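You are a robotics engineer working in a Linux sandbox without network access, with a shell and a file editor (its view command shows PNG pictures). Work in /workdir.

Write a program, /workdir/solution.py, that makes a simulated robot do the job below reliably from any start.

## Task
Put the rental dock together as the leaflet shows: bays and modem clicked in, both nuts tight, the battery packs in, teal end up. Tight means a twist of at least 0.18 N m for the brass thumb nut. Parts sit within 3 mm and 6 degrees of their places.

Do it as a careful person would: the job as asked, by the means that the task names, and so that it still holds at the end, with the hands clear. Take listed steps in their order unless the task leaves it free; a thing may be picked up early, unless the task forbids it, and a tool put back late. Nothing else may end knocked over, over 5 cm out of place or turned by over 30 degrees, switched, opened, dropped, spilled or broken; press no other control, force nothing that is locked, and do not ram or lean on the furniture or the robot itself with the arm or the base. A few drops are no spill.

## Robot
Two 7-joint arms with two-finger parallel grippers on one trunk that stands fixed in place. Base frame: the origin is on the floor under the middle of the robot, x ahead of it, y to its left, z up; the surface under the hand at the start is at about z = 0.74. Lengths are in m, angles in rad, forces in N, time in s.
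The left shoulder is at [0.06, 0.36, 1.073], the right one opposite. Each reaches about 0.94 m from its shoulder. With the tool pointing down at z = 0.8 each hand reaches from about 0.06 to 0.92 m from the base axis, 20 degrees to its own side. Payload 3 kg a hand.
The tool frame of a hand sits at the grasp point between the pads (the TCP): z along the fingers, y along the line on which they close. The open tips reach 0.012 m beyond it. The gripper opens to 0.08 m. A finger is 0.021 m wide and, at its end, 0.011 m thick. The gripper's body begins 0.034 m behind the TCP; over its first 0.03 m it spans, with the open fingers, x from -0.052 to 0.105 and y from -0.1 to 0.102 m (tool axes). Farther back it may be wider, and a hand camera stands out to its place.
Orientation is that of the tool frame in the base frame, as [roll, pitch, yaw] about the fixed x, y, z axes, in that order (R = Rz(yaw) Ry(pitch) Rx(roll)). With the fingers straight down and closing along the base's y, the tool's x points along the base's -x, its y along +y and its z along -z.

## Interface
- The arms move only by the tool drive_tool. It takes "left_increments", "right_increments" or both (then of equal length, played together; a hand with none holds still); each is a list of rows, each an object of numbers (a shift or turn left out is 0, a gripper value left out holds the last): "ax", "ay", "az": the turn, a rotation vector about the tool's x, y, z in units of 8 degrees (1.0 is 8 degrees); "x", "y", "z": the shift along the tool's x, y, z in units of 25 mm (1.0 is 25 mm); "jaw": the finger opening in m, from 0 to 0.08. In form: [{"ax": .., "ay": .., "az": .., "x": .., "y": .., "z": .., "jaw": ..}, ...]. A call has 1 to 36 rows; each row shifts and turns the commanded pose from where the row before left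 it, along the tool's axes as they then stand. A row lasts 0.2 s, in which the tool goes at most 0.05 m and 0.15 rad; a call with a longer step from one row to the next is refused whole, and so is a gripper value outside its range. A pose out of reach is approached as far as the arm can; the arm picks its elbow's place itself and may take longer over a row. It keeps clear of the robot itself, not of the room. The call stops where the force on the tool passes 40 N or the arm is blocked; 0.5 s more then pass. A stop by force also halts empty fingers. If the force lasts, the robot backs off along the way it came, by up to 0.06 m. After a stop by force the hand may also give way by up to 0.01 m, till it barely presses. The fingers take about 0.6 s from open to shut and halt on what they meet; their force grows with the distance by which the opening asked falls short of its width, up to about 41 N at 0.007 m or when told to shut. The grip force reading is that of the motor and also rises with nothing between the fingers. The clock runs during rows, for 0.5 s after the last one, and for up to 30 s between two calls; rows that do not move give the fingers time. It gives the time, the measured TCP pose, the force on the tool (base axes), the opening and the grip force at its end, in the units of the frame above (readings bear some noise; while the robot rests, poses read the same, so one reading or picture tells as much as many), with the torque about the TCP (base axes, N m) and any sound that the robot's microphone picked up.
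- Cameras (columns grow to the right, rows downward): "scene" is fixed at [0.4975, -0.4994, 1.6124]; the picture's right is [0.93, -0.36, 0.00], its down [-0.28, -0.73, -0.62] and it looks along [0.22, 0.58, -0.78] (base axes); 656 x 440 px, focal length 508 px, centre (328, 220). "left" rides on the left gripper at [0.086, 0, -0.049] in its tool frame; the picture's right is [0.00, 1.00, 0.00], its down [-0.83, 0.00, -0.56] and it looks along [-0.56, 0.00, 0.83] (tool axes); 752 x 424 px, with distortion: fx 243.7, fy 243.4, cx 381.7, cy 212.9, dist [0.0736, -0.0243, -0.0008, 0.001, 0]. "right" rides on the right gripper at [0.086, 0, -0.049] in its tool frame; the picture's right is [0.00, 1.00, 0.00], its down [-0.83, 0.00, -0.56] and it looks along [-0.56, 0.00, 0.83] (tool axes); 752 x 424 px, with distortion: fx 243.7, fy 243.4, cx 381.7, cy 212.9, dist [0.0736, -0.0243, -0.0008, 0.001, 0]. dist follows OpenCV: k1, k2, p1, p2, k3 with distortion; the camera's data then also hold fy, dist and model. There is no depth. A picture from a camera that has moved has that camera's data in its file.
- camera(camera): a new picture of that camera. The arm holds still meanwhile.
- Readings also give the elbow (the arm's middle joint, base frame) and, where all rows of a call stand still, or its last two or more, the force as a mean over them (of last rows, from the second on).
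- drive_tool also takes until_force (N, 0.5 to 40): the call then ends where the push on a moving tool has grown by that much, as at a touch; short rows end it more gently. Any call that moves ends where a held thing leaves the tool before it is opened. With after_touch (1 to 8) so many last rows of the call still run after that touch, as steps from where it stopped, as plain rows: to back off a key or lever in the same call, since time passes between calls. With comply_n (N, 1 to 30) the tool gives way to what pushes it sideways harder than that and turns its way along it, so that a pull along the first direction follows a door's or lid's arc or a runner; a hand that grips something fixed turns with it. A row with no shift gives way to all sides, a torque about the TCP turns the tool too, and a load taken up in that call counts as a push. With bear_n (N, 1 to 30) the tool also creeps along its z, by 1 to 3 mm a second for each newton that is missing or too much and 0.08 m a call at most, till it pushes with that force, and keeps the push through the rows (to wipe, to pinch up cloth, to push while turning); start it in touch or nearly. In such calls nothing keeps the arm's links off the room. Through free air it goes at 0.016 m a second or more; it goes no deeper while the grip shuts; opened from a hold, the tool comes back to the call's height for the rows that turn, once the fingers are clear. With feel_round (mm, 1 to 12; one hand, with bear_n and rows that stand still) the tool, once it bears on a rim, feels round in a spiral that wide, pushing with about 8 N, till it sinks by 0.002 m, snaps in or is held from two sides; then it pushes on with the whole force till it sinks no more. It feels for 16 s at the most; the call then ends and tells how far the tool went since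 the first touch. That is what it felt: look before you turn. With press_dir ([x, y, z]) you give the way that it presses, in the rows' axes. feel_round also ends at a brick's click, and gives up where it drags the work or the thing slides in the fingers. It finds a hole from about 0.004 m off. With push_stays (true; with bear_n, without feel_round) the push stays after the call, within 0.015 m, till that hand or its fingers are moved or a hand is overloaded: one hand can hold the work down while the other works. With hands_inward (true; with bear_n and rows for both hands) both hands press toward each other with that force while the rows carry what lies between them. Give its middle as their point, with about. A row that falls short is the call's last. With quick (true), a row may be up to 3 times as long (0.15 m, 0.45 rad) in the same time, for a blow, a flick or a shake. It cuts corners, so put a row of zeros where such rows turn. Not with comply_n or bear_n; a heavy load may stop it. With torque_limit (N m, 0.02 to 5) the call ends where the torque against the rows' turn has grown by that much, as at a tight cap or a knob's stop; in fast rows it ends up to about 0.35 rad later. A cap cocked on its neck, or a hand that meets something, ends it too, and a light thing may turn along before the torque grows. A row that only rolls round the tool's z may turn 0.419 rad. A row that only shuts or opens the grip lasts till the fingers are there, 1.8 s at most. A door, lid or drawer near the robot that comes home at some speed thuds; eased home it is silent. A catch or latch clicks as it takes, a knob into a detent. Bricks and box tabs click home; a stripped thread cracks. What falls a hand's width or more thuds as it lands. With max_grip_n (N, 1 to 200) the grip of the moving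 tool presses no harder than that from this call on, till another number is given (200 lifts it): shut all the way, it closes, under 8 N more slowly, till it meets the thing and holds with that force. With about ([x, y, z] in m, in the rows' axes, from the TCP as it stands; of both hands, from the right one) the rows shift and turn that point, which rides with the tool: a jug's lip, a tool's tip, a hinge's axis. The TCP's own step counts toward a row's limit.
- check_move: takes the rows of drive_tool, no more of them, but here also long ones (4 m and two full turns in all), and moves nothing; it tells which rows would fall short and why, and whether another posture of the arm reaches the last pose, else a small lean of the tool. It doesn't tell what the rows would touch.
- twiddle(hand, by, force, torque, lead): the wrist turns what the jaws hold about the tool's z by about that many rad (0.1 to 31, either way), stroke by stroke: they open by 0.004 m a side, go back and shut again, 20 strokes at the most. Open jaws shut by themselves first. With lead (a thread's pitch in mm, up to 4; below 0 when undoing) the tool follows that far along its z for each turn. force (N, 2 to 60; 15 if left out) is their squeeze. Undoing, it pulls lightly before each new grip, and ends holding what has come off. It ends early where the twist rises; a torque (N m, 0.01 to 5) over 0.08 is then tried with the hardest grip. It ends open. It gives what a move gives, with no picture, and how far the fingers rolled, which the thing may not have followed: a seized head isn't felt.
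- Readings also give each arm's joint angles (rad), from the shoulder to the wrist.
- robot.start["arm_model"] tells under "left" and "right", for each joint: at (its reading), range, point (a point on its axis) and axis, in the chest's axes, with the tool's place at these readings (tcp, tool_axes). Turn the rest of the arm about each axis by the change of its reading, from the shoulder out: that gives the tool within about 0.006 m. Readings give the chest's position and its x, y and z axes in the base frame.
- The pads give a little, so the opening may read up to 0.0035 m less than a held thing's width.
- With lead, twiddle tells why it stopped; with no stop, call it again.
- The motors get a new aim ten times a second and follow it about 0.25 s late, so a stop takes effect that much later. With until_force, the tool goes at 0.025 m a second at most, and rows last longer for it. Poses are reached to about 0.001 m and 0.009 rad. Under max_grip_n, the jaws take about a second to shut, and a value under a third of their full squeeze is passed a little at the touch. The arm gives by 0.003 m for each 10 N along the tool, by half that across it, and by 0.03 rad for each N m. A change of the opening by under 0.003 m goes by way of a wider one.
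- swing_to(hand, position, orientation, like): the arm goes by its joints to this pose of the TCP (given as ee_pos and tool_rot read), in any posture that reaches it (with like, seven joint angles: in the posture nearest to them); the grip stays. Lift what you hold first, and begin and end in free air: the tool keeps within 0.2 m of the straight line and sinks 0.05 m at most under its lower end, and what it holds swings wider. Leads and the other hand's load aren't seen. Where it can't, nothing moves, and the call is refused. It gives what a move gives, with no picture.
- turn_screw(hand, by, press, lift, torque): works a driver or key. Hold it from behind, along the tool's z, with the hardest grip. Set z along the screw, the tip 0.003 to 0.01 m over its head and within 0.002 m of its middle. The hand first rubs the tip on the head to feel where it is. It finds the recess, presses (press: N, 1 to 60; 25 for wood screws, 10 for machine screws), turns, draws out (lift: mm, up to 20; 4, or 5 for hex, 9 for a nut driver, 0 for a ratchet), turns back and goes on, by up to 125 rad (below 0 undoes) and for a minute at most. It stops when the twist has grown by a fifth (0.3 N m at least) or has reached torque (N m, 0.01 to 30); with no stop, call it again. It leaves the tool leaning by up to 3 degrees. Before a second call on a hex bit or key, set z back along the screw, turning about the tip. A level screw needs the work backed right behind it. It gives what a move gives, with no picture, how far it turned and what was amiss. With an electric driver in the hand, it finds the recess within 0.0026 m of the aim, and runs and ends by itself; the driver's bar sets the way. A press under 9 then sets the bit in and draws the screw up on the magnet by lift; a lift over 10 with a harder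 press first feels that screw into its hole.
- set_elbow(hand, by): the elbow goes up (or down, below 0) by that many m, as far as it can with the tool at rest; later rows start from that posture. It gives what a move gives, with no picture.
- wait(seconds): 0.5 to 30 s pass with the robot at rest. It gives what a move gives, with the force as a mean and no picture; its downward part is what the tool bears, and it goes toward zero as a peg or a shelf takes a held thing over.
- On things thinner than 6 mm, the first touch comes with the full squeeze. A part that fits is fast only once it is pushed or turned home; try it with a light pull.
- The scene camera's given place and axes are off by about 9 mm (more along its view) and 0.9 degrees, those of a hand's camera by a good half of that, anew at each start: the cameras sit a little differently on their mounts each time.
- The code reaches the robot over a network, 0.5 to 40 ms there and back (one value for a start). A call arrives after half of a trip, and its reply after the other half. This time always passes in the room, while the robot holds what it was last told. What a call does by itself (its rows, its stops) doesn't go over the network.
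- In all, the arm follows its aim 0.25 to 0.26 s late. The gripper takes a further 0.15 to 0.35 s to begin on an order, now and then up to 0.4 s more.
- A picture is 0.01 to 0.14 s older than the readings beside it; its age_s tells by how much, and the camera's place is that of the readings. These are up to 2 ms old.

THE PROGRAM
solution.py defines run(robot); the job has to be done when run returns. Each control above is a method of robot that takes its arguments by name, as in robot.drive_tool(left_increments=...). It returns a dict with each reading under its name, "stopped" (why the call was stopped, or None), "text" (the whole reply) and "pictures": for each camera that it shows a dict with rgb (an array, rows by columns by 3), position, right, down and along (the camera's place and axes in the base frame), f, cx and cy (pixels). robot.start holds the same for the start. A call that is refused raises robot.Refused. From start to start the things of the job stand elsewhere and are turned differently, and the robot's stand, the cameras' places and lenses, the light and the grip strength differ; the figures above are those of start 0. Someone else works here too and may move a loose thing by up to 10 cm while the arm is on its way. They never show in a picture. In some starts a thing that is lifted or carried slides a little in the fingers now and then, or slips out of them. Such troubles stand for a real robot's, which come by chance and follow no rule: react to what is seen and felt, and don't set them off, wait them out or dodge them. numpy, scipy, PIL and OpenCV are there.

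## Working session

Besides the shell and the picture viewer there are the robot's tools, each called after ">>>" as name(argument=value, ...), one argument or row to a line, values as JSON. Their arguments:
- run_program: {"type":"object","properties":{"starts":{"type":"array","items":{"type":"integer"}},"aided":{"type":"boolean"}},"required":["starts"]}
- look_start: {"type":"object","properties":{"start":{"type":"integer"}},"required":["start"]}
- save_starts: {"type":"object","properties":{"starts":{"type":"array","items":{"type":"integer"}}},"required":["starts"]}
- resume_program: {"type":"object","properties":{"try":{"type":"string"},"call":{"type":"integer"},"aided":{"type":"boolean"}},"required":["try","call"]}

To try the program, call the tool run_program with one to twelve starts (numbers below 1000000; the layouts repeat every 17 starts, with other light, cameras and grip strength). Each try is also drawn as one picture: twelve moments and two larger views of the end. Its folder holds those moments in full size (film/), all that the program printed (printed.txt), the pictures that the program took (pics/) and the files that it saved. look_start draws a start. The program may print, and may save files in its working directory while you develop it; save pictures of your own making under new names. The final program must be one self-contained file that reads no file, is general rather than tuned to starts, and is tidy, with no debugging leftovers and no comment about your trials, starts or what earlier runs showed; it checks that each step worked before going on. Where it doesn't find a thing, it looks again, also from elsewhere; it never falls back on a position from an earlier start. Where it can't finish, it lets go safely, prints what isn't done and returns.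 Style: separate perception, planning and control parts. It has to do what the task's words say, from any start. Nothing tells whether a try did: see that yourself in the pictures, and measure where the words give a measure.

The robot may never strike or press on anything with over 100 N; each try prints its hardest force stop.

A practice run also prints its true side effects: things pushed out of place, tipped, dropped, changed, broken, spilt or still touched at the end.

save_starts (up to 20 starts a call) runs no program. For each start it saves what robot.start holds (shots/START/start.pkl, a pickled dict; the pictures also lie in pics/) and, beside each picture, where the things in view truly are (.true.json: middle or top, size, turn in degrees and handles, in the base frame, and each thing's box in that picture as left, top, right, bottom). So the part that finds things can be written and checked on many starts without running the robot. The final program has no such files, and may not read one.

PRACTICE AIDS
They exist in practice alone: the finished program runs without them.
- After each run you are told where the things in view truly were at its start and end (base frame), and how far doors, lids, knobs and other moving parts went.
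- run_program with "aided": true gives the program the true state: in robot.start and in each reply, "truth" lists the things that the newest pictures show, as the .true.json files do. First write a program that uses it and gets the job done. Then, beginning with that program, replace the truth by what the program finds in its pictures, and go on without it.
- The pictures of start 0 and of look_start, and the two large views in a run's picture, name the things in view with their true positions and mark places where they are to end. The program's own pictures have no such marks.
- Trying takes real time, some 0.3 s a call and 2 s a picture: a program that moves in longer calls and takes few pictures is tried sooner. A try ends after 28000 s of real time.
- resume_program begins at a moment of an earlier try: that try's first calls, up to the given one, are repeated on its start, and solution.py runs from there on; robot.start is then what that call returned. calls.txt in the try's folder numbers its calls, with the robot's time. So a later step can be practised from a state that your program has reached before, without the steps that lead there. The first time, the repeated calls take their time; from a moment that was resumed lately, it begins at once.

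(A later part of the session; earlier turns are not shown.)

```bash
cd /workdir && cat src/20_perception.py
```

```text
# ======================================================================================
# Perception: the drawings are fitted to the hand cameras' pictures.
# ======================================================================================

OPPONENT = np.array([[0.25, 0.25, 0.25], [0.707, 0, -0.707], [-0.408, 0.816, -0.408]], np.float32)
PALETTE = np.array(list(COLOURS.values()), np.float32)
HAND_MATERIAL = MATERIALS.index("hand")
UNMODELLED = [MATERIALS.index("room"), MATERIALS.index("table")]
GLOSSY = [MATERIALS.index("black"), MATERIALS.index("teal")]
FARTHEST = 0.55  # pictures from farther away than this tell too little


def tone(rgb):
    """Brightness and two colour ratios, all as logarithms."""
    return np.log(np.maximum(rgb, 0) + 6) @ OPPONENT.T


class Camera:
    """A hand's camera; mount is how it sits compared with what the robot reports."""

    def __init__(self):
        self.mount = np.eye(4)
        self.gain = np.ones(3, np.float32)


class View:
    """One picture, balanced on the board's wood, with the fingers that show in it."""

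    def __init__(self, picture, camera, fingers):
        self.camera, self.fingers = camera, fingers
        self.reported = shift(picture["position"])
        axes = np.column_stack([picture["right"], picture["down"], picture["along"]])
        self.reported[:3, :3] = Rotation.from_matrix(axes).as_matrix()
        self.focal = np.array([picture["f"], picture.get("fy", picture["f"])])
        self.centre = np.array([picture["cx"], picture["cy"]]) - 0.5
        self.distortion = np.array(picture.get("dist", np.zeros(5)), float)
        rgb = cv2.GaussianBlur(np.asarray(picture["rgb"], np.float32), (0, 0), 0.6)
        red, green, blue = rgb[::4, ::4].reshape(-1, 3).T
        wood = (red > 60) & (abs(green - 0.76 * red) < 0.1 * red) & (abs(blue - 0.5 * red) < 0.14 * red)
        if wood.sum() > 1500:
            seen = np.array([np.percentile(channel[wood], 70) for channel in (red, green, blue)])
            camera.gain = (COLOURS["wood"] / seen).astype(np.float32)
        self.rgb = rgb * camera.gain

    @property
    def pose(self):
        return self.reported @ self.camera.mount

    def project(self, points):
        """Pixel places of points; those behind the camera land far outside the picture."""
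        inward = inverse(self.pose).astype(points.dtype)
        x, y, depth = inward[:3, :3] @ points.reshape(-1, 3).T + inward[:3, 3:]
        x, y = x / np.maximum(depth, 1e-3), y / np.maximum(depth, 1e-3)
        k1, k2, p1, p2 = self.distortion[:4].tolist()
        r2 = np.minimum(x * x + y * y, 3.6)
        radial = 1 + r2 * (k1 + k2 * r2) + 2 * p1 * y + 2 * p2 * x
        pixels = np.stack([(x * radial + p2 * r2) * self.focal[0] + self.centre[0],
                           (y * radial + p1 * r2) * self.focal[1] + self.centre[1]], -1)
        return pixels.reshape(*points.shape[:-1], 2)

    def rays(self, step):
        """Directions through a grid of pixels."""
        height, width = self.rgb.shape[:2]
        grid = np.stack(np.meshgrid(np.arange(0, width, step), np.arange(0, height, step)), -1) + (step - 1) / 2
        flat = cv2.undistortPoints(((grid - self.centre) / self.focal).reshape(-1, 1, 2), np.eye(3), self.distortion)
        return unit(np.dstack([flat.reshape(grid.shape), np.ones(grid.shape[:2])])) @ self.pose[:3, :3].T

    def contains(self, pixels, border=0):
        (height, width), column, row = self.rgb.shape[:2], pixels[..., 0], pixels[..., 1]
        return (column >= border) & (row >= border) & (column < width - border) & (row < height - border)


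Hits = namedtuple("Hits", "distance material owner solid normal")


def crossings(lows, highs, rays):
    """How far from the origin rays enter and leave the slabs of boxes: by axis, box and ray."""
    reciprocal = (1 / rays.T[:, None]).astype(np.float32, order="C")
    a, b = (corners.T[..., None].astype(np.float32) * reciprocal for corners in (lows, highs))
    return np.minimum(a, b), np.maximum(a, b)


def cast(things, origin, directions):
    """What each ray from the origin meets first."""
    count = len(directions)
    hits = Hits(np.full(count, np.inf), np.zeros(count, int), np.full(count, -1), np.full(count, -1),
                np.tile(Z, (count, 1)))
    for owner, thing in enumerate(things):
        shape, rotation = thing.shape, thing.pose[:3, :3]
        start, rays = (origin - thing.pose[:3, 3]) @ rotation, directions @ rotation + 1e-12
        near, far = crossings(shape.low[None] - start, shape.high[None] - start, rays)
        chosen = np.flatnonzero(near.max(0)[0] < np.minimum(far.min(0)[0], hits.distance))
        if not len(chosen):
            continue
        rays = rays[chosen]
        near, far = crossings(shape.lows - start, shape.highs - start, rays)
        offsets = (start - (shape.lows + shape.highs) / 2)[:, :2]
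        for k in np.flatnonzero(shape.rounds):
            square = dot(rays[:, :2], rays[:, :2])
            closest = -rays[:, :2] @ offsets[k] / square
            radius = (shape.highs[k, 0] - shape.lows[k, 0]) / 2
            half = np.sqrt(np.maximum(closest ** 2 - (offsets[k] @ offsets[k] - radius ** 2) / square, 0))
            near[:2, k], far[:2, k] = closest - half, closest + half
        entry = near.max(0)
        entry[(entry >= far.min(0)) | (entry <= 0)] = np.inf
        distance = entry.min(0)
        nearer = np.flatnonzero(distance < hits.distance[chosen])
        chosen, solid, distance, rays = chosen[nearer], entry[:, nearer].argmin(0), distance[nearer], rays[nearer]
        axis = near[:, solid, nearer].argmax(0)
        normal = -np.eye(3)[axis] * np.sign(rays)
        curved = shape.rounds[solid] & (axis < 2)
        normal[curved, :2] = unit(offsets[solid] + rays[:, :2] * distance[:, None])[curved]
        hits.distance[chosen], hits.material[chosen] = distance, shape.materials[solid]
        hits.owner[chosen], hits.solid[chosen] = owner, solid
        hits.normal[chosen] = normal @ rotation.T
    return hits


def mirrors(hits, rays):
    """Where rays graze a glossy face, which then shows the colours of other things."""
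    return np.isin(hits.material, GLOSSY) & (abs(dot(hits.normal, rays)) < 0.3)


def tone_step(inside, outside, rays, backdrop):
    """The change of tone across edges; between materials, brightness counts only if it differs much.

    Where the drawings do not tell what shows outside, the colours of the backdrop stand in."""
    inner, outer = (PALETTE[hits.material] * (0.65 + 0.35 * np.maximum(hits.normal[:, 2:], -0.4))
                    for hits in (inside, outside))
    unknown = np.isin(outside.material, UNMODELLED) | mirrors(outside, rays)
    step = tone(np.where(unknown[:, None], backdrop, outer)) - tone(inner)
    step[:, 0] *= np.where(inside.material == outside.material, 1, np.clip(2.5 * abs(step[:, 0]) - 0.9, 0, 1))
    return step


# An outline's normals are one pixel long, and longer close up, where the drawings' slack shows.
Outline = namedtuple("Outline", "points pixels normals contrast")
SLACK = 0.4 * MM


def edge_aspect(edges, eye):
    """For edges seen from eye: the way across each in the picture, and how many of its faces show."""
    to_eye = unit(eye[..., None, :] - edges.point)
    across = unit(np.cross(edges.along, to_eye))
    across[dot(across, edges.first + edges.second) < 0] *= -1
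    faces = 1 * (dot(edges.first, to_eye) > 0) + (dot(edges.second, to_eye) > 0) + ~edges.first.any(1)
    return across, faces * (abs(dot(edges.along, to_eye)) < 0.97)


def outline(thing, view, others):
    """The points of a thing's edges that should show in a view, with the colour step there."""
    edges, eye = thing.shape.edges, view.pose[:3, 3]
    across, faces = edge_aspect(edges, apply(inverse(thing.pose), eye))
    corner, crease = edges.first + edges.second, faces[:, None] == 2
    points = apply(thing.pose, edges.point + edges.radius[:, None] * np.where(crease, unit(corner), across))
    keep = (faces > 0) & view.contains(view.project(points), 5) & (np.linalg.norm(points - eye, axis=1) < FARTHEST)
    sharp = apply(thing.pose, edges.point + edges.radius[:, None]
                  * np.where(corner.any(1)[:, None], corner, across))[keep]
    points = points[keep]
    across, along = (vectors[keep] @ thing.pose[:3, :3].T for vectors in (across, edges.along))
    distance = np.linalg.norm(sharp - eye, axis=1)
    aside = across * distance[:, None] / view.focal[0]
    scene = [thing, *others, *view.fingers]
    hits = cast(scene, eye, unit(np.vstack([sharp - aside, sharp + aside]) - eye))
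    inside, outside = map(Hits._make, zip(*(np.split(field, 2) for field in hits)))
    pixels = view.project(points)
    normals = unit(view.project(points + 1e-4 * along) - pixels)[:, ::-1] * (1, -1)
    normals[dot(normals, view.project(points + 1e-4 * across) - pixels) < 0] *= -1
    column, row = np.round(pixels + 4 * normals).astype(int).T
    rays = unit(sharp - eye)
    contrast = tone_step(inside, outside, rays, view.rgb[row, column])
    shows = (inside.owner == 0) & (outside.distance > distance - 5 * MM) & (inside.solid == edges.solid[keep])
    shows &= (outside.material != HAND_MATERIAL) & (np.linalg.norm(contrast, axis=1) > 0.08)
    shows &= ~(mirrors(inside, rays) & (thing.shape is PACK))
    normals *= np.hypot(1, SLACK * view.focal[0] / distance[:, None])
    return Outline(points[shows], pixels[shows], normals[shows], contrast[shows])


def find_edges(view, line, reach):
    """How far along its normal each outline point finds its colour step, and whether it does."""
    if not len(line.points):
        return np.zeros(0), np.zeros(0, bool)
    places = np.arange(-reach - 1.5, reach + 1.6, 0.5)
    grid = line.pixels[:, None] + places[:, None] * line.normals[:, None]
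    sideways = line.normals[:, None, ::-1] * (1, -1)
    profile = sum(cv2.remap(view.rgb, (grid + side * sideways).astype(np.float32), None, cv2.INTER_CUBIC)
                  for side in (-1, 0, 1)) / 3
    light, tones, places = abs(profile) ** 1.5 @ OPPONENT.T, tone(profile), places[3:-3]
    strength = np.linalg.norm(light[:, 3:-1] - light[:, 1:-3], axis=2)
    before, here, after = strength[:, :-2], strength[:, 1:-1], strength[:, 2:]
    contrast = line.contrast[:, None]
    evidence = dot(tones[:, 6:] - tones[:, :-6], contrast) / dot(contrast, contrast)
    peaks = (here >= before) & (here > after) & (evidence > 0.2)
    merit = np.where(peaks, np.minimum(evidence, 0.8) * here ** (2 / 3), 0) * np.exp(-(places / reach) ** 2)
    rows, best = np.arange(len(merit)), merit.argmax(1)
    before, here, after = before[rows, best], here[rows, best], after[rows, best]
    return places[best] + 0.25 * (before - after) / np.minimum(before - 2 * here + after, -1e-6), peaks[rows, best]


def outlines(things, view, others):
    """The joint outline of things that may hide each other."""
    lines = [outline(thing, view, [other for other in (*things, *others) if other is not thing]) for thing in things]
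    return Outline(*map(np.concatenate, zip(*lines)))


def agreement(things, views, others):
    """How many points of the things' outline the pictures confirm, and how many they should."""
    confirmed = []
    for view in views:
        offsets, found = find_edges(view, outlines(things, view, others), 2)
        confirmed.extend(found & (abs(offsets) < 1.2))
    return sum(confirmed), len(confirmed)


MOUNT_SPREAD = np.array([8 * MM] * 3 + [0.015] * 3)


def refine(things, views, others, spread, reaches=(4, 2, 2), frame=None, cameras=()):
    """Moves things as one, and the mounts of the cameras named, till their outline lies on the edges.

    spread tells how far they may shift along and turn about the axes of frame."""
    frame = shift(things[0].middle) if frame is None else frame
    within, mounts = [inverse(frame) @ thing.pose for thing in things], [camera.mount for camera in cameras]
    stiffness = np.diag(np.concatenate([spread] + [MOUNT_SPREAD] * len(cameras)) ** -2.0)
    state = np.zeros(len(stiffness))
    for reach in reaches:
        gaps, slopes = [], []
        for view in views:
            line = outlines(things, view, others)
            offsets, found = find_edges(view, line, reach)
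            points, pixels, normals = line.points[found], line.pixels[found], line.normals[found]
            normals /= dot(normals, normals)[:, None]
            gradient = np.stack([dot(view.project(points + 1e-5 * axis) - pixels, normals) / 1e-5
                                 for axis in (X, Y, Z)], -1)
            moved = frame @ shift(state[:3])
            movers = [(moved, 1)] + [(view.pose, -(camera is view.camera)) for camera in cameras]
            slopes.append(np.hstack([sign * part @ pose[:3, :3] for pose, sign in movers
                                     for part in (gradient, np.cross(points - pose[:3, 3], gradient))]))
            gaps.append(offsets[found])
        gaps, slopes = np.concatenate(gaps), np.concatenate(slopes)
        step = np.zeros(len(state))
        for scale in np.geomspace(reach, 0.35 * reach, 8):
            weights = 1 / (1 + ((gaps - slopes @ step) / scale) ** 2) ** 2
            information = slopes.T @ (slopes * weights[:, None]) + stiffness
            step = np.linalg.solve(information, slopes.T @ (weights * gaps) - stiffness @ state)
        state += step
        for thing, pose in zip(things, within):
            thing.pose = frame @ nudge(state[:6]) @ pose
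        for index, (camera, mount) in enumerate(zip(cameras, mounts), 1):
            camera.mount = mount @ nudge(state[6 * index:6 * index + 6])


def nearest_views(views, point, border=0, count=6):
    """The views that show a point from nearest."""
    showing = [view for view in views if view.contains(view.project(point), border)]
    return sorted(showing, key=lambda view: np.linalg.norm(view.pose[:3, 3] - point))[:count]


TONE_LOW, TONE_STEP, TONE_BINS = np.array([1.6, -1.3, -0.4]), np.array([0.15, 0.05, 0.025]), (18, 64, 64)


def colour_bins(rgb):
    return np.ravel_multi_index(np.moveaxis(((tone(rgb) - TONE_LOW) / TONE_STEP).astype(int), -1, 0), TONE_BINS, "clip")


def colour_shares(bins, blur):
    counts = np.bincount(bins, minlength=np.prod(TONE_BINS)).reshape(TONE_BINS).astype(np.float32)
    return gaussian_filter(counts, blur).ravel() / len(bins)


@lru_cache(None)
def usual_colours(material, count=40000):
    """How often a material shows each colour: in light and shade, tinted by the wood, with a sheen of other things."""
    random, light = np.random.default_rng(0), (PALETTE / 255) ** 2.2
    around = light[[MATERIALS.index(name) for name in ("wood", "teal", "steel", "steel")]]
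    around /= around.mean(1, keepdims=True)
    shade = np.exp(random.normal(0.15, 0.3, (count, 1)) - random.exponential(0.9, (count, 1)))
    tint = around[0] ** random.normal(0, 0.1, (count, 1))
    sheen = around[random.integers(4, size=count)] * (random.exponential(1, (count, 1)) ** 2 - 0.15)
    mixed = light[material] * shade * tint + sheen * SHEEN.get(MATERIALS[material], 0.004)
< truncated lines 281-422 >


def lookalikes(part, pose):
    """The poses of a part that give its hull the same place."""
    middle = shift(part.hull.middle)
    axes = {CASE: [0 * Z, Z], COVER: [0 * Z, Z]}.get(part, [0 * Z, X])
    return [pose @ middle @ turn(axis * np.pi) @ inverse(middle) for axis in axes]


def parallelism(part, poses, pose):
    """The cosine of the widest angle between those axes of poses that tell on a part's hull."""
    return abs((poses * pose)[..., :3, 2 * part.round:3].sum(-2)).min(-1)


def proposals(evidence, area, terrain, step, count=20000):
    """Poses round the points above the terrain where a part's colours show; half are level, half turned at random."""
    part, random, wide = evidence.part, np.random.default_rng(0), evidence.part in (COVER, CASE)
    axes = [np.arange(low, high, step) for low, high in (*area.T, BOARD_LEVEL + np.array([0, 0.17]))]
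    grid = np.stack(np.meshgrid(*axes), -1).reshape(len(axes[1]), -1, 3)
    grid = grid[(terrain.gaps(grid, terrain.exact) > -0.2 * part.size[2])
                & (terrain.gaps(grid, terrain.wide) < 0.6 * max(part.size))]
    probes = np.array([0 * X, X, Y, -X, -Y]) * np.median(part.size) * (0.3 if wide else 0.15)
    presence = evidence.presence(grid[:, None] + probes).mean(1)
    chances = np.maximum(presence - min(presence.max() - 0.35, 0.15), 0) ** 3
    level = [turn(Z * yaw) @ stance for yaw in np.arange(0, 2 * np.pi, 0.1)
             for stance in ([UPRIGHT] if wide else [UPRIGHT, ON_BACK, ON_SIDE])]
    poses = np.array(level)[random.integers(len(level), size=count)]
    turns = random.normal(size=(count // 2, 4)) * ((0.15, 0.15, 1, 1) if wide else 1)
    poses[::2, :3, :3] = Rotation.from_quat(turns).as_matrix()
    poses[:, :3, 3] = random.choice(grid, count, p=chances / chances.sum()) + random.uniform(-0.5, 0.5, (count, 3)) * step
    return poses @ shift(-part.middle)


FREE = np.array([3 * MM, 3 * MM, 3 * MM, 0.05, 0.05, 0.08])
RESTING = np.array([3 * MM, 3 * MM, 1e-6, 1e-6, 1e-6, 0.08])
SLIDING = np.array([0.3 * MM, 0.1 * MM, 4 * MM, 0.0005, 0.002, 0.0005])
PIVOTING = np.array([3 * MM, 0.1 * MM, 3 * MM, 0.0005, 0.12, 0.0005])
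SEATED = np.array([0.5 * MM, 0.5 * MM, 0.5 * MM, 0.03, 0.03, 0.02])
RESTARTS = np.random.default_rng(0).normal(size=(16, 6)) * np.r_[0, 0, np.linspace(0.7, 2, 14)][:, None]


def share(things, views, others):
    """The part of the things' outline that the pictures confirm."""
    confirmed, expected = agreement(things, views, others)
    return confirmed / max(expected, 20)


def lies_flat(thing):
    return abs(thing.pose[2, :3]).max() > 1 - 1e-5


def laid_flat(thing, terrain):
    """The thing set exactly on the face and the level that it nearly lies on, or None."""
    axis = abs(thing.pose[2, :3]).argmax()
    up = thing.pose[:3, axis] * np.sign(thing.pose[2, axis])
    middle = shift(thing.middle)
    flat = Thing(thing.shape, middle @ turn(unit(np.cross(up, Z)) * np.arccos(min(up[2], 1)))
                 @ inverse(middle) @ thing.pose)
    drop = min(terrain.under(apply(flat.pose, flat.shape.skin), terrain.exact) - flat.bottom, key=abs)
    flat.pose = shift(Z * drop) @ flat.pose
    return flat if abs(drop) < 6 * MM else None


def overlap(first, second):
    """Whether the middle of either thing lies in the other's hull."""
    return any((abs(apply(inverse(a.pose), apply(b.pose, b.shape.hull.middle)) - a.shape.hull.middle)
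                < a.shape.hull.size / 2 + 5 * MM).all() for a, b in ((first, second), (second, first)))


# A sighting's merit adds what its edges and its colours say; share is that of its outline that is confirmed.
Sighting = namedtuple("Sighting", "merit share thing raw")


def sightings_near(pose, evidence, others, terrain):
    """Fits a pose and its lookalike to the edges, each both freely and laid flat."""
    part, views = evidence.part, evidence.views_of(pose)
    for guess in lookalikes(part, pose) if views else ():
        free = Thing(part, guess)
        refine([free], views, others, FREE, (4, 3, 2))
        flat = laid_flat(free, terrain)
        if flat:
            refine([flat], views, others, RESTING, (4, 3, 2))
        for thing in filter(None, (flat, free)):
            confirmed, expected = agreement([thing], views, others)
            edges = (confirmed - (0.34 if thing is flat else 0.4) * expected) / len(part.corners) / (len(views) + 1)
            colours = evidence.score(thing.pose[None], views)[0]
            yield Sighting(5 * edges + colours, confirmed / max(expected, 20), thing, (confirmed, expected, len(views), colours, thing is flat))


def search(part, backdrops, others, area, terrain, likely=()):
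    """Sightings of a part at some likely poses and, in any attitude, at the most promising places of an area."""
    evidence, step = Evidence(part, backdrops), np.clip(np.median(part.size) / 6, 5 * MM, 14 * MM)
    spread = np.repeat([step, np.clip(18 * MM / max(part.size), 0.12, 0.5)], 3)
    likely = [pose for pose in likely if evidence.score(pose[None], evidence.views_of(pose))[0] > -0.1]
    guesses, tried = likely + evidence.best_of(proposals(evidence, area, terrain, step), 16), []
    for score, pose in sorted((evidence.climb(pose, spread, 64) for pose in guesses), key=lambda pair: -pair[0]):
        if score > 0 and len(tried) < 8 and sum(overlap(Thing(part, pose), other) for other in tried) < 5:
            thing = Thing(part, evidence.climb(pose, spread / 2, 300)[1])
            if not any(np.linalg.norm(thing.middle - other.middle) < 3 * MM
                       and parallelism(part, thing.pose, other.pose) > 0.98 for other in tried):
                tried.append(thing)
    return [sighting for pose in likely + [thing.pose for thing in tried]
            for sighting in sightings_near(pose, evidence, others, terrain)]


def rough_case_pose(views):
    """The pose of the case, with its front toward the robot, or None."""
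    plain = [Thing(Shape(box("table", (700, 0), (900, 1400), -8, 0), 500), shift(Z * BOARD_LEVEL))]
    sightings = search(CASE, {view: backdrop(view, plain) for view in views}, [],
                       np.array([[0.4, -0.5], [1.0, 0.5]]), Terrain(plain))
    return next((thing.pose for _, _, thing, _ in sorted(sightings, key=lambda sighting: -sighting.merit)
                 if lies_flat(thing) and thing.pose[0, 0] > 0), None)


class World:
    """What is known of the work: the board, the case, the loose parts and those built in."""

    # Shares of confirmed outline: a thing counts as gone; as there; as fairly fitted; as well fitted.
    GONE, SEEN, FAIR, SURE = 0.3, 0.42, 0.55, 0.72
    CONVINCING = 0.3  # the least merit of a sighting

    def __init__(self):
        self.board = self.case = None
        self.loose, self.built, self.last_seen = [], {}, {}

    def around(self, thing=None):
        return [other for other in (self.board, self.case, *self.built.values(), *self.loose) if other is not thing]

    def terrain(self, without=None):
        return Terrain([*self.around(without), Thing(LEAFLET, self.board.pose)])

    def on_dock(self, thing):
        """Whether some of a thing lies over the case."""
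        points = apply(inverse(self.case.pose), thing.points)
        return (abs(points[:, :2]) < CASE.size[:2] / 2).all(1).any()

    def goal(self, step):
        """Where a step's part is to sit; a host that is the same half turned counts as facing like the case."""
        host = self.built.get(step.host, self.case).pose
        yaw = heading(self.case.pose) + wrap(heading(host) - heading(self.case.pose), np.pi)
        return shift(host[:3, 3]) @ turn(Z * yaw) @ step.place

    def missing(self):
        known = [thing.shape for thing in self.around()]
        return [part for part, count in KIT.items() if known.count(part) < count]

    def spot_case(self, views):
        """Finds the case roughly anywhere in front of the robot."""
        pose = rough_case_pose(views)
        if pose is not None:
            self.case, self.board = Thing(CASE, pose), Thing(BOARD, pose)
        return pose is not None

    def calibrate(self, views, wider_views):
        """Finds the case and the cameras' mounts together, from views all round the case."""
        cameras = list(dict.fromkeys(view.camera for view in views))
        spread = np.array([0.02, 0.02, 0.01, 0.0005, 0.0005, 0.1])
        self.case.pose = shift(np.r_[self.case.pose[:2, 3], BOARD_LEVEL]) @ turn(Z * heading(self.case.pose))
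        for camera in cameras:
            own = [view for view in views if view.camera is camera]
            refine([self.case], own, [], spread, (14, 10, 7, 5, 3, 3, 2, 2), cameras=[camera])
        refine([self.case], views + wider_views, [], spread, (3, 2, 2), cameras=cameras)
        self.board.pose = self.case.pose
        return all(share([self.case], [view for view in views if view.camera is camera], []) > 0.55
                   for camera in cameras)

    def expect_in_stands(self):
        self.loose = [Thing(part, self.board.pose @ place) for part, places in STANDS.items() for place in places]

    def follow(self, thing, views, spreads=None, frame=None, near=None):
        """Fits a thing anew near its last pose or another one, the case with all that is built into it.

        Each further spread has to fit clearly better. Tells whether the pictures show the thing there."""
        group = [thing, *self.built.values()] if thing is self.case else [thing]
        others = [other for other in self.around() if other not in group]
        jump, best, fitted = np.eye(4) if near is None else near @ inverse(thing.pose), 0, []
        frame = shift(thing.middle) if frame is None else frame
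        for rank, spread in enumerate(spreads or [RESTING if lies_flat(thing) else FREE]):
            for count, step in enumerate(RESTARTS[:3 if thing is self.case else None]):
                moved = jump @ frame @ nudge(step * spread) @ inverse(frame)
                trial = [Thing(member.shape, moved @ member.pose) for member in group]
                refine(trial, views, others, spread, (9, 5, 3, 2) if count else (4, 2, 2), moved @ frame)
                merit = share(trial, views, others) * (1 if count else 1.05) - 0.12 * rank
                if merit > best:
                    best, fitted = merit, trial
                if best > self.SURE - 0.12 * rank:
                    break
            if best > self.FAIR:
                break
        for member, found in zip(group, fitted if best > self.SEEN else ()):
            spin = rotation_between(member.pose, found.pose)[2] * member.shape.round
            member.pose = found.pose @ turn(Z * -spin)
        return best > self.SEEN

    def forget(self, thing):
        self.loose.remove(thing)
        self.last_seen[thing.shape] = thing.pose

    def drop_absent(self, views, things):
        """Forgets those of the things that pictures should show well but do not; tells whether there were any."""
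        before = len(self.loose)
        for thing in list(things):
            good = [view for view in nearest_views(views, thing.middle, 50)
                    if np.linalg.norm(view.pose[:3, 3] - thing.middle) < 0.4]
            confirmed, expected = agreement([thing], good, self.around(thing))
            enough = expected >= 0.15 * len(thing.shape.corners) or expected >= 60
            if enough and confirmed < self.GONE * expected and not self.follow(thing, good):
                self.forget(thing)
        return len(self.loose) < before

    def likely_poses(self, part):
        """Where a part is kept, belongs or was last seen, unless one is known to be there."""
        poses = [self.board.pose @ place for place in STANDS.get(part, ())]
        poses += [self.last_seen[part]] if part in self.last_seen else []
        poses += [raised(self.goal(step), step.inside / 2) for step in STEPS
                  if step.part is part and step.host in (None, *self.built)]
        return [pose for pose in poses
                if not any(other.shape is part and overlap(Thing(part, pose), other) for other in self.around())]

    def is_credible(self, thing, views, terrain):
        """Whether a thing that was sighted rests on or in something, is no known one, and shows in two views."""
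        if not (terrain.bears(thing) or any(np.linalg.norm(Thing(thing.shape, pose).middle - thing.middle) < 8 * MM
                                            for pose in self.likely_poses(thing.shape))):
            return False
        witnesses = sum(agreement([thing], [view], self.around())[0] >= 12 for view in views)
        return witnesses > 1 and not any(overlap(thing, other) for other in self.loose)

    def discover(self, parts, views):
        """Takes in the most convincing sighting of any of the parts; tells whether there is one."""
        others, terrain = self.around(), self.terrain()
        backdrops = {view: backdrop(view, others) for view in views}
        area = self.board.pose[:2, 3] + BOARD_AREA + [[-0.03], [0.03]]
        sightings = [sighting for part in parts
                     for sighting in search(part, backdrops, others, area, terrain, self.likely_poses(part))]
        for merit, confirmed, thing, _ in sorted(sightings, key=lambda sighting: -sighting.merit):
            if merit > self.CONVINCING and confirmed > self.SEEN and self.is_credible(thing, views, terrain):
                self.loose.append(thing)
                return True
        return False

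    def take_stock(self, views):
        """Checks what is known against the pictures and searches them for what is missing."""
        if not self.follow(self.case, nearest_views(views, self.case.middle, -100)):
            self.follow(self.case, views, near=rough_case_pose(views))
        self.drop_absent(views, self.loose)
        for group in ([COVER], [PACK, SIGN], [BAY], [MODEM, NUT]):
            while parts := [part for part in group if part in self.missing()]:
                if not self.discover(parts, views):
                    break

    def adopt(self, step, tolerance):
        """Counts a loose thing as built in if it sits in a step's place; tells whether one does."""
        goal = self.goal(step)
        for thing in self.loose if step.name not in self.built else ():
            miss = thing.middle - apply(goal, step.part.middle)
            miss[2] -= np.clip(miss[2], 0, THREAD_LENGTH + 2 * MM) * (step.part is NUT)
            facing = step.part.half_turn or thing.pose[:3, 0] @ goal[:3, 0] > 0
            if thing.shape is step.part and np.linalg.norm(miss) < tolerance and facing and tilt(thing.pose) < 0.2:
                self.loose.remove(thing)
                self.built[step.name] = thing
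                break
        return step.name in self.built

    def doubt(self, step):
        """Counts a step's part as loose again until it is seen in its place anew."""
        if step.name in self.built:
            self.loose.append(self.built.pop(step.name))
```

```bash
cd /workdir && sed -n 278,425p src/20_perception.py
```

```text
    tint = around[0] ** random.normal(0, 0.1, (count, 1))
    sheen = around[random.integers(4, size=count)] * (random.exponential(1, (count, 1)) ** 2 - 0.15)
    mixed = light[material] * shade * tint + sheen * SHEEN.get(MATERIALS[material], 0.004)
    bins = colour_bins(255 * np.clip(mixed, 0, 1) ** (1 / 2.2))
    return 0.9 * colour_shares(bins, 1) + 0.1 * colour_shares(bins, (2, 4, 4)) + 0.003 / np.prod(TONE_BINS)


Aspects = namedtuple("Aspects", "direction points material area")


@lru_cache(None)
def aspects_of(part, count=500):
    """For directions all round a part: points spread evenly over what shows of it, and its area as seen."""
    aspects, scatter = [], np.arange(4 * count)[:, None] * (0.7548777, 0.5698403) % 1 - 0.5
    for rank in np.arange(400) + 0.5:
        direction = apply(turn(Z * 2.39996 * rank) @ turn(Y * np.arccos(1 - rank / 200)), Z)
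        first = unit(np.cross(direction, np.eye(3)[part.size.argmax()] + 1e-3))
        plane = np.array([first, np.cross(direction, first)])
        extent = abs(plane) @ part.size
        eye, rays = part.middle + direction * 10, unit(scatter * extent @ plane - direction * 10)
        hits = cast([Thing(part, UPRIGHT)], eye, rays)
        chosen = np.resize(np.flatnonzero(hits.owner == 0), count)
        aspects.append((direction, eye + rays[chosen] * hits.distance[chosen, None], hits.material[chosen],
                        extent.prod() * (hits.owner == 0).mean()))
    return Aspects(*(np.array(field, kind) for field, kind in zip(zip(*aspects), (float, np.float32, int, float))))


Backdrop = namedtuple("Backdrop", "colour likelihood depth")


def backdrop(view, things):
    """For a view at half size: each pixel's colour, how well the known things explain it, and how far off they are."""
    rays, size = view.rays(4), (view.rgb.shape[1] // 2, view.rgb.shape[0] // 2)
    hits = cast(things + view.fingers, view.pose[:3, 3], rays.reshape(-1, 3))
    material, depth = (cv2.resize(field.reshape(rays.shape[:2]).astype(np.float32), size, interpolation=cv2.INTER_NEAREST)
                       for field in (hits.material, np.minimum(hits.distance, 2)))
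    colour, likelihood = colour_bins(cv2.resize(view.rgb, size, interpolation=cv2.INTER_AREA)), np.zeros_like(depth)
    for kind in np.unique(material).astype(int):
        shares = colour_shares(colour[material == kind], 0.7)
        if kind not in UNMODELLED + [HAND_MATERIAL]:
            shares = np.sqrt(shares * usual_colours(kind))
        likelihood = np.maximum(likelihood, shares[colour] * cv2.dilate(np.uint8(material == kind), None))
    return Backdrop(colour, likelihood, cv2.erode(depth, None) + 6 * MM)


class Evidence:
    """Scores many poses of a part at once by how much better it explains the pixels than the known things do."""

    def __init__(self, part, backdrops):
        self.part, self.aspects, self.maps = part, aspects_of(part), {}
        self.kinds = np.unique(part.materials)
        self.layers = np.searchsorted(self.kinds, self.aspects.material)
        for view, (colour, likelihood, depth) in backdrops.items():
            own = np.array([usual_colours(kind)[colour] for kind in self.kinds])
            doubt = 0.15 * np.maximum(own.max(0), likelihood)
            self.maps[view] = np.log((own + doubt) / (likelihood + doubt)).astype(np.float32) / 2, depth

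    def _read(self, view, points, layers):
        odds, depth = self.maps[view]
        pixels, rays = view.project(points) + 0.5, points - view.pose[:3, 3].astype(np.float32)
        shows = view.contains(pixels)
        cells = ((pixels[..., 1] / 2).astype(int) * depth.shape[1] + (pixels[..., 0] / 2).astype(int)) * shows
        shows &= dot(rays, rays) < depth.take(cells) ** 2
        return odds.take(cells + layers * depth.size) * shows, shows

    def presence(self, points):
        """How much the views speak for some piece of the part at each point, from -1 to 1."""
        layers = np.arange(len(self.kinds))[:, None]
        readings = [self._read(view, points.reshape(-1, 3).astype(np.float32), layers) for view in self.maps]
        presence = sum(odds.max(0) for odds, _ in readings) / (sum(shows for _, shows in readings) + 0.5)
        return presence.reshape(points.shape[:-1])

    def views_of(self, pose):
        return nearest_views(self.maps, apply(pose, self.part.middle), -0.7 * max(self.part.size) / MM / 2)

    def score(self, poses, views, samples=None):
        """The evidence for each pose, as a share of what a part of average outline in full view could have."""
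        total, most = np.zeros(len(poses)), 0.3 / 0.3 ** 2
        rotations, places = poses[:, :3, :3].astype(np.float32), poses[:, None, :3, 3].astype(np.float32)
        for view in views:
            eyes = ((view.pose[:3, 3] - places) @ rotations)[:, 0] - self.part.middle
            aspect = (eyes @ self.aspects.direction.T).argmax(1)
            points = self.aspects.points[aspect, :samples] @ rotations.transpose(0, 2, 1) + places
            odds, _ = self._read(view, points, self.layers[aspect, :samples])
            total, most = total + odds.mean(1) * self.aspects.area[aspect] / dot(eyes, eyes), most + 1 / dot(eyes, eyes)
        return total / most / self.aspects.area.mean()

    def climb(self, pose, spread, samples):
        """A random search round a pose, narrowing down; returns the better of the best pose and its lookalike."""
        random, views = np.random.default_rng(0), self.views_of(pose)
        frame = shift(apply(pose, self.part.middle))
        within, best = inverse(frame) @ pose, np.zeros(6)
        for scale in np.geomspace(1, 0.2, 5):
            steps = best + random.normal(size=(80, 6)) * spread * scale
            moves = np.tile(np.eye(4), (len(steps), 1, 1))
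            moves[:, :3, :3], moves[:, :3, 3] = Rotation.from_rotvec(steps[:, 3:]).as_matrix(), steps[:, :3]
            best = steps[np.argsort(-self.score(frame @ moves @ within, views, samples))[:5]].mean(0)
        poses = np.array(lookalikes(self.part, frame @ nudge(best) @ within))
        scores = self.score(poses, views)
        return scores.max(), poses[scores.argmax()]

    def best_of(self, poses, count):
        """The best scoring of many poses, leaving out those much like a better one."""
        middles = poses[:, :3] @ np.r_[self.part.middle, 1]
        cells, scores, best = np.round(middles[:, :2] / 0.06) @ (100, 1), np.ones(len(poses)), []
        for cell in np.unique(cells):
            members = np.flatnonzero(cells == cell)
            for chunk in np.array_split(members, len(members) // 1500 + 1):
                scores[chunk] += self.score(poses[chunk], self.views_of(poses[members[len(members) // 2]]), 32)
        while len(best) < count and scores.max() > 0:
            best.append(poses[scores.argmax()])
            distance = np.linalg.norm(middles - middles[scores.argmax()], axis=1) / max(self.part.size)
            scores[distance < 0.6] = 1 + (scores[distance < 0.6] - 1) * 0.9
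            scores[(distance < 0.4) & (parallelism(self.part, poses, best[-1]) > 0.85)] = 0
        return best


class Terrain:
    """The height of things over each square millimetre, also widened by two safety margins."""

    CORNER, CELLS = np.array([0.25, -0.8]), (1600, 1000)

    def __init__(self, things):
        self.exact = np.zeros(self.CELLS, np.float32)
        patches = [thing.points[thing.shape.edges.solid == solid]
                   for thing in things for solid in set(thing.shape.edges.solid)]
        for patch in sorted(patches, key=lambda patch: patch[:, 2].max()):
            cells = np.round(np.column_stack(self._cells(patch))).astype(np.int32)
            cv2.fillConvexPoly(self.exact, cv2.convexHull(cells), patch[:, 2].max())
        self.narrow, self.wide = (cv2.dilate(self.exact, cv2.getStructuringElement(cv2.MORPH_ELLIPSE, (size, size)))
                                  for size in (5, 13))

    def _cells(self, points):
        return [((points[..., axis] - self.CORNER[axis]) / MM).astype(np.float32) for axis in (0, 1)]

    def under(self, points, heights):
        return cv2.remap(heights, *np.atleast_2d(*self._cells(points)), cv2.INTER_NEAREST).reshape(points.shape[:-1])

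    def gaps(self, points, heights):
        return points[..., 2] - self.under(points, heights)

    def bears(self, thing):
        """Whether a thing neither floats above the terrain nor is sunk into it."""
        points = apply(thing.pose, thing.shape.skin)
        return self.gaps(points, self.narrow).min() < 4 * MM and (self.gaps(points, self.exact) < -5 * MM).mean() < 0.1


def lookalikes(part, pose):
```

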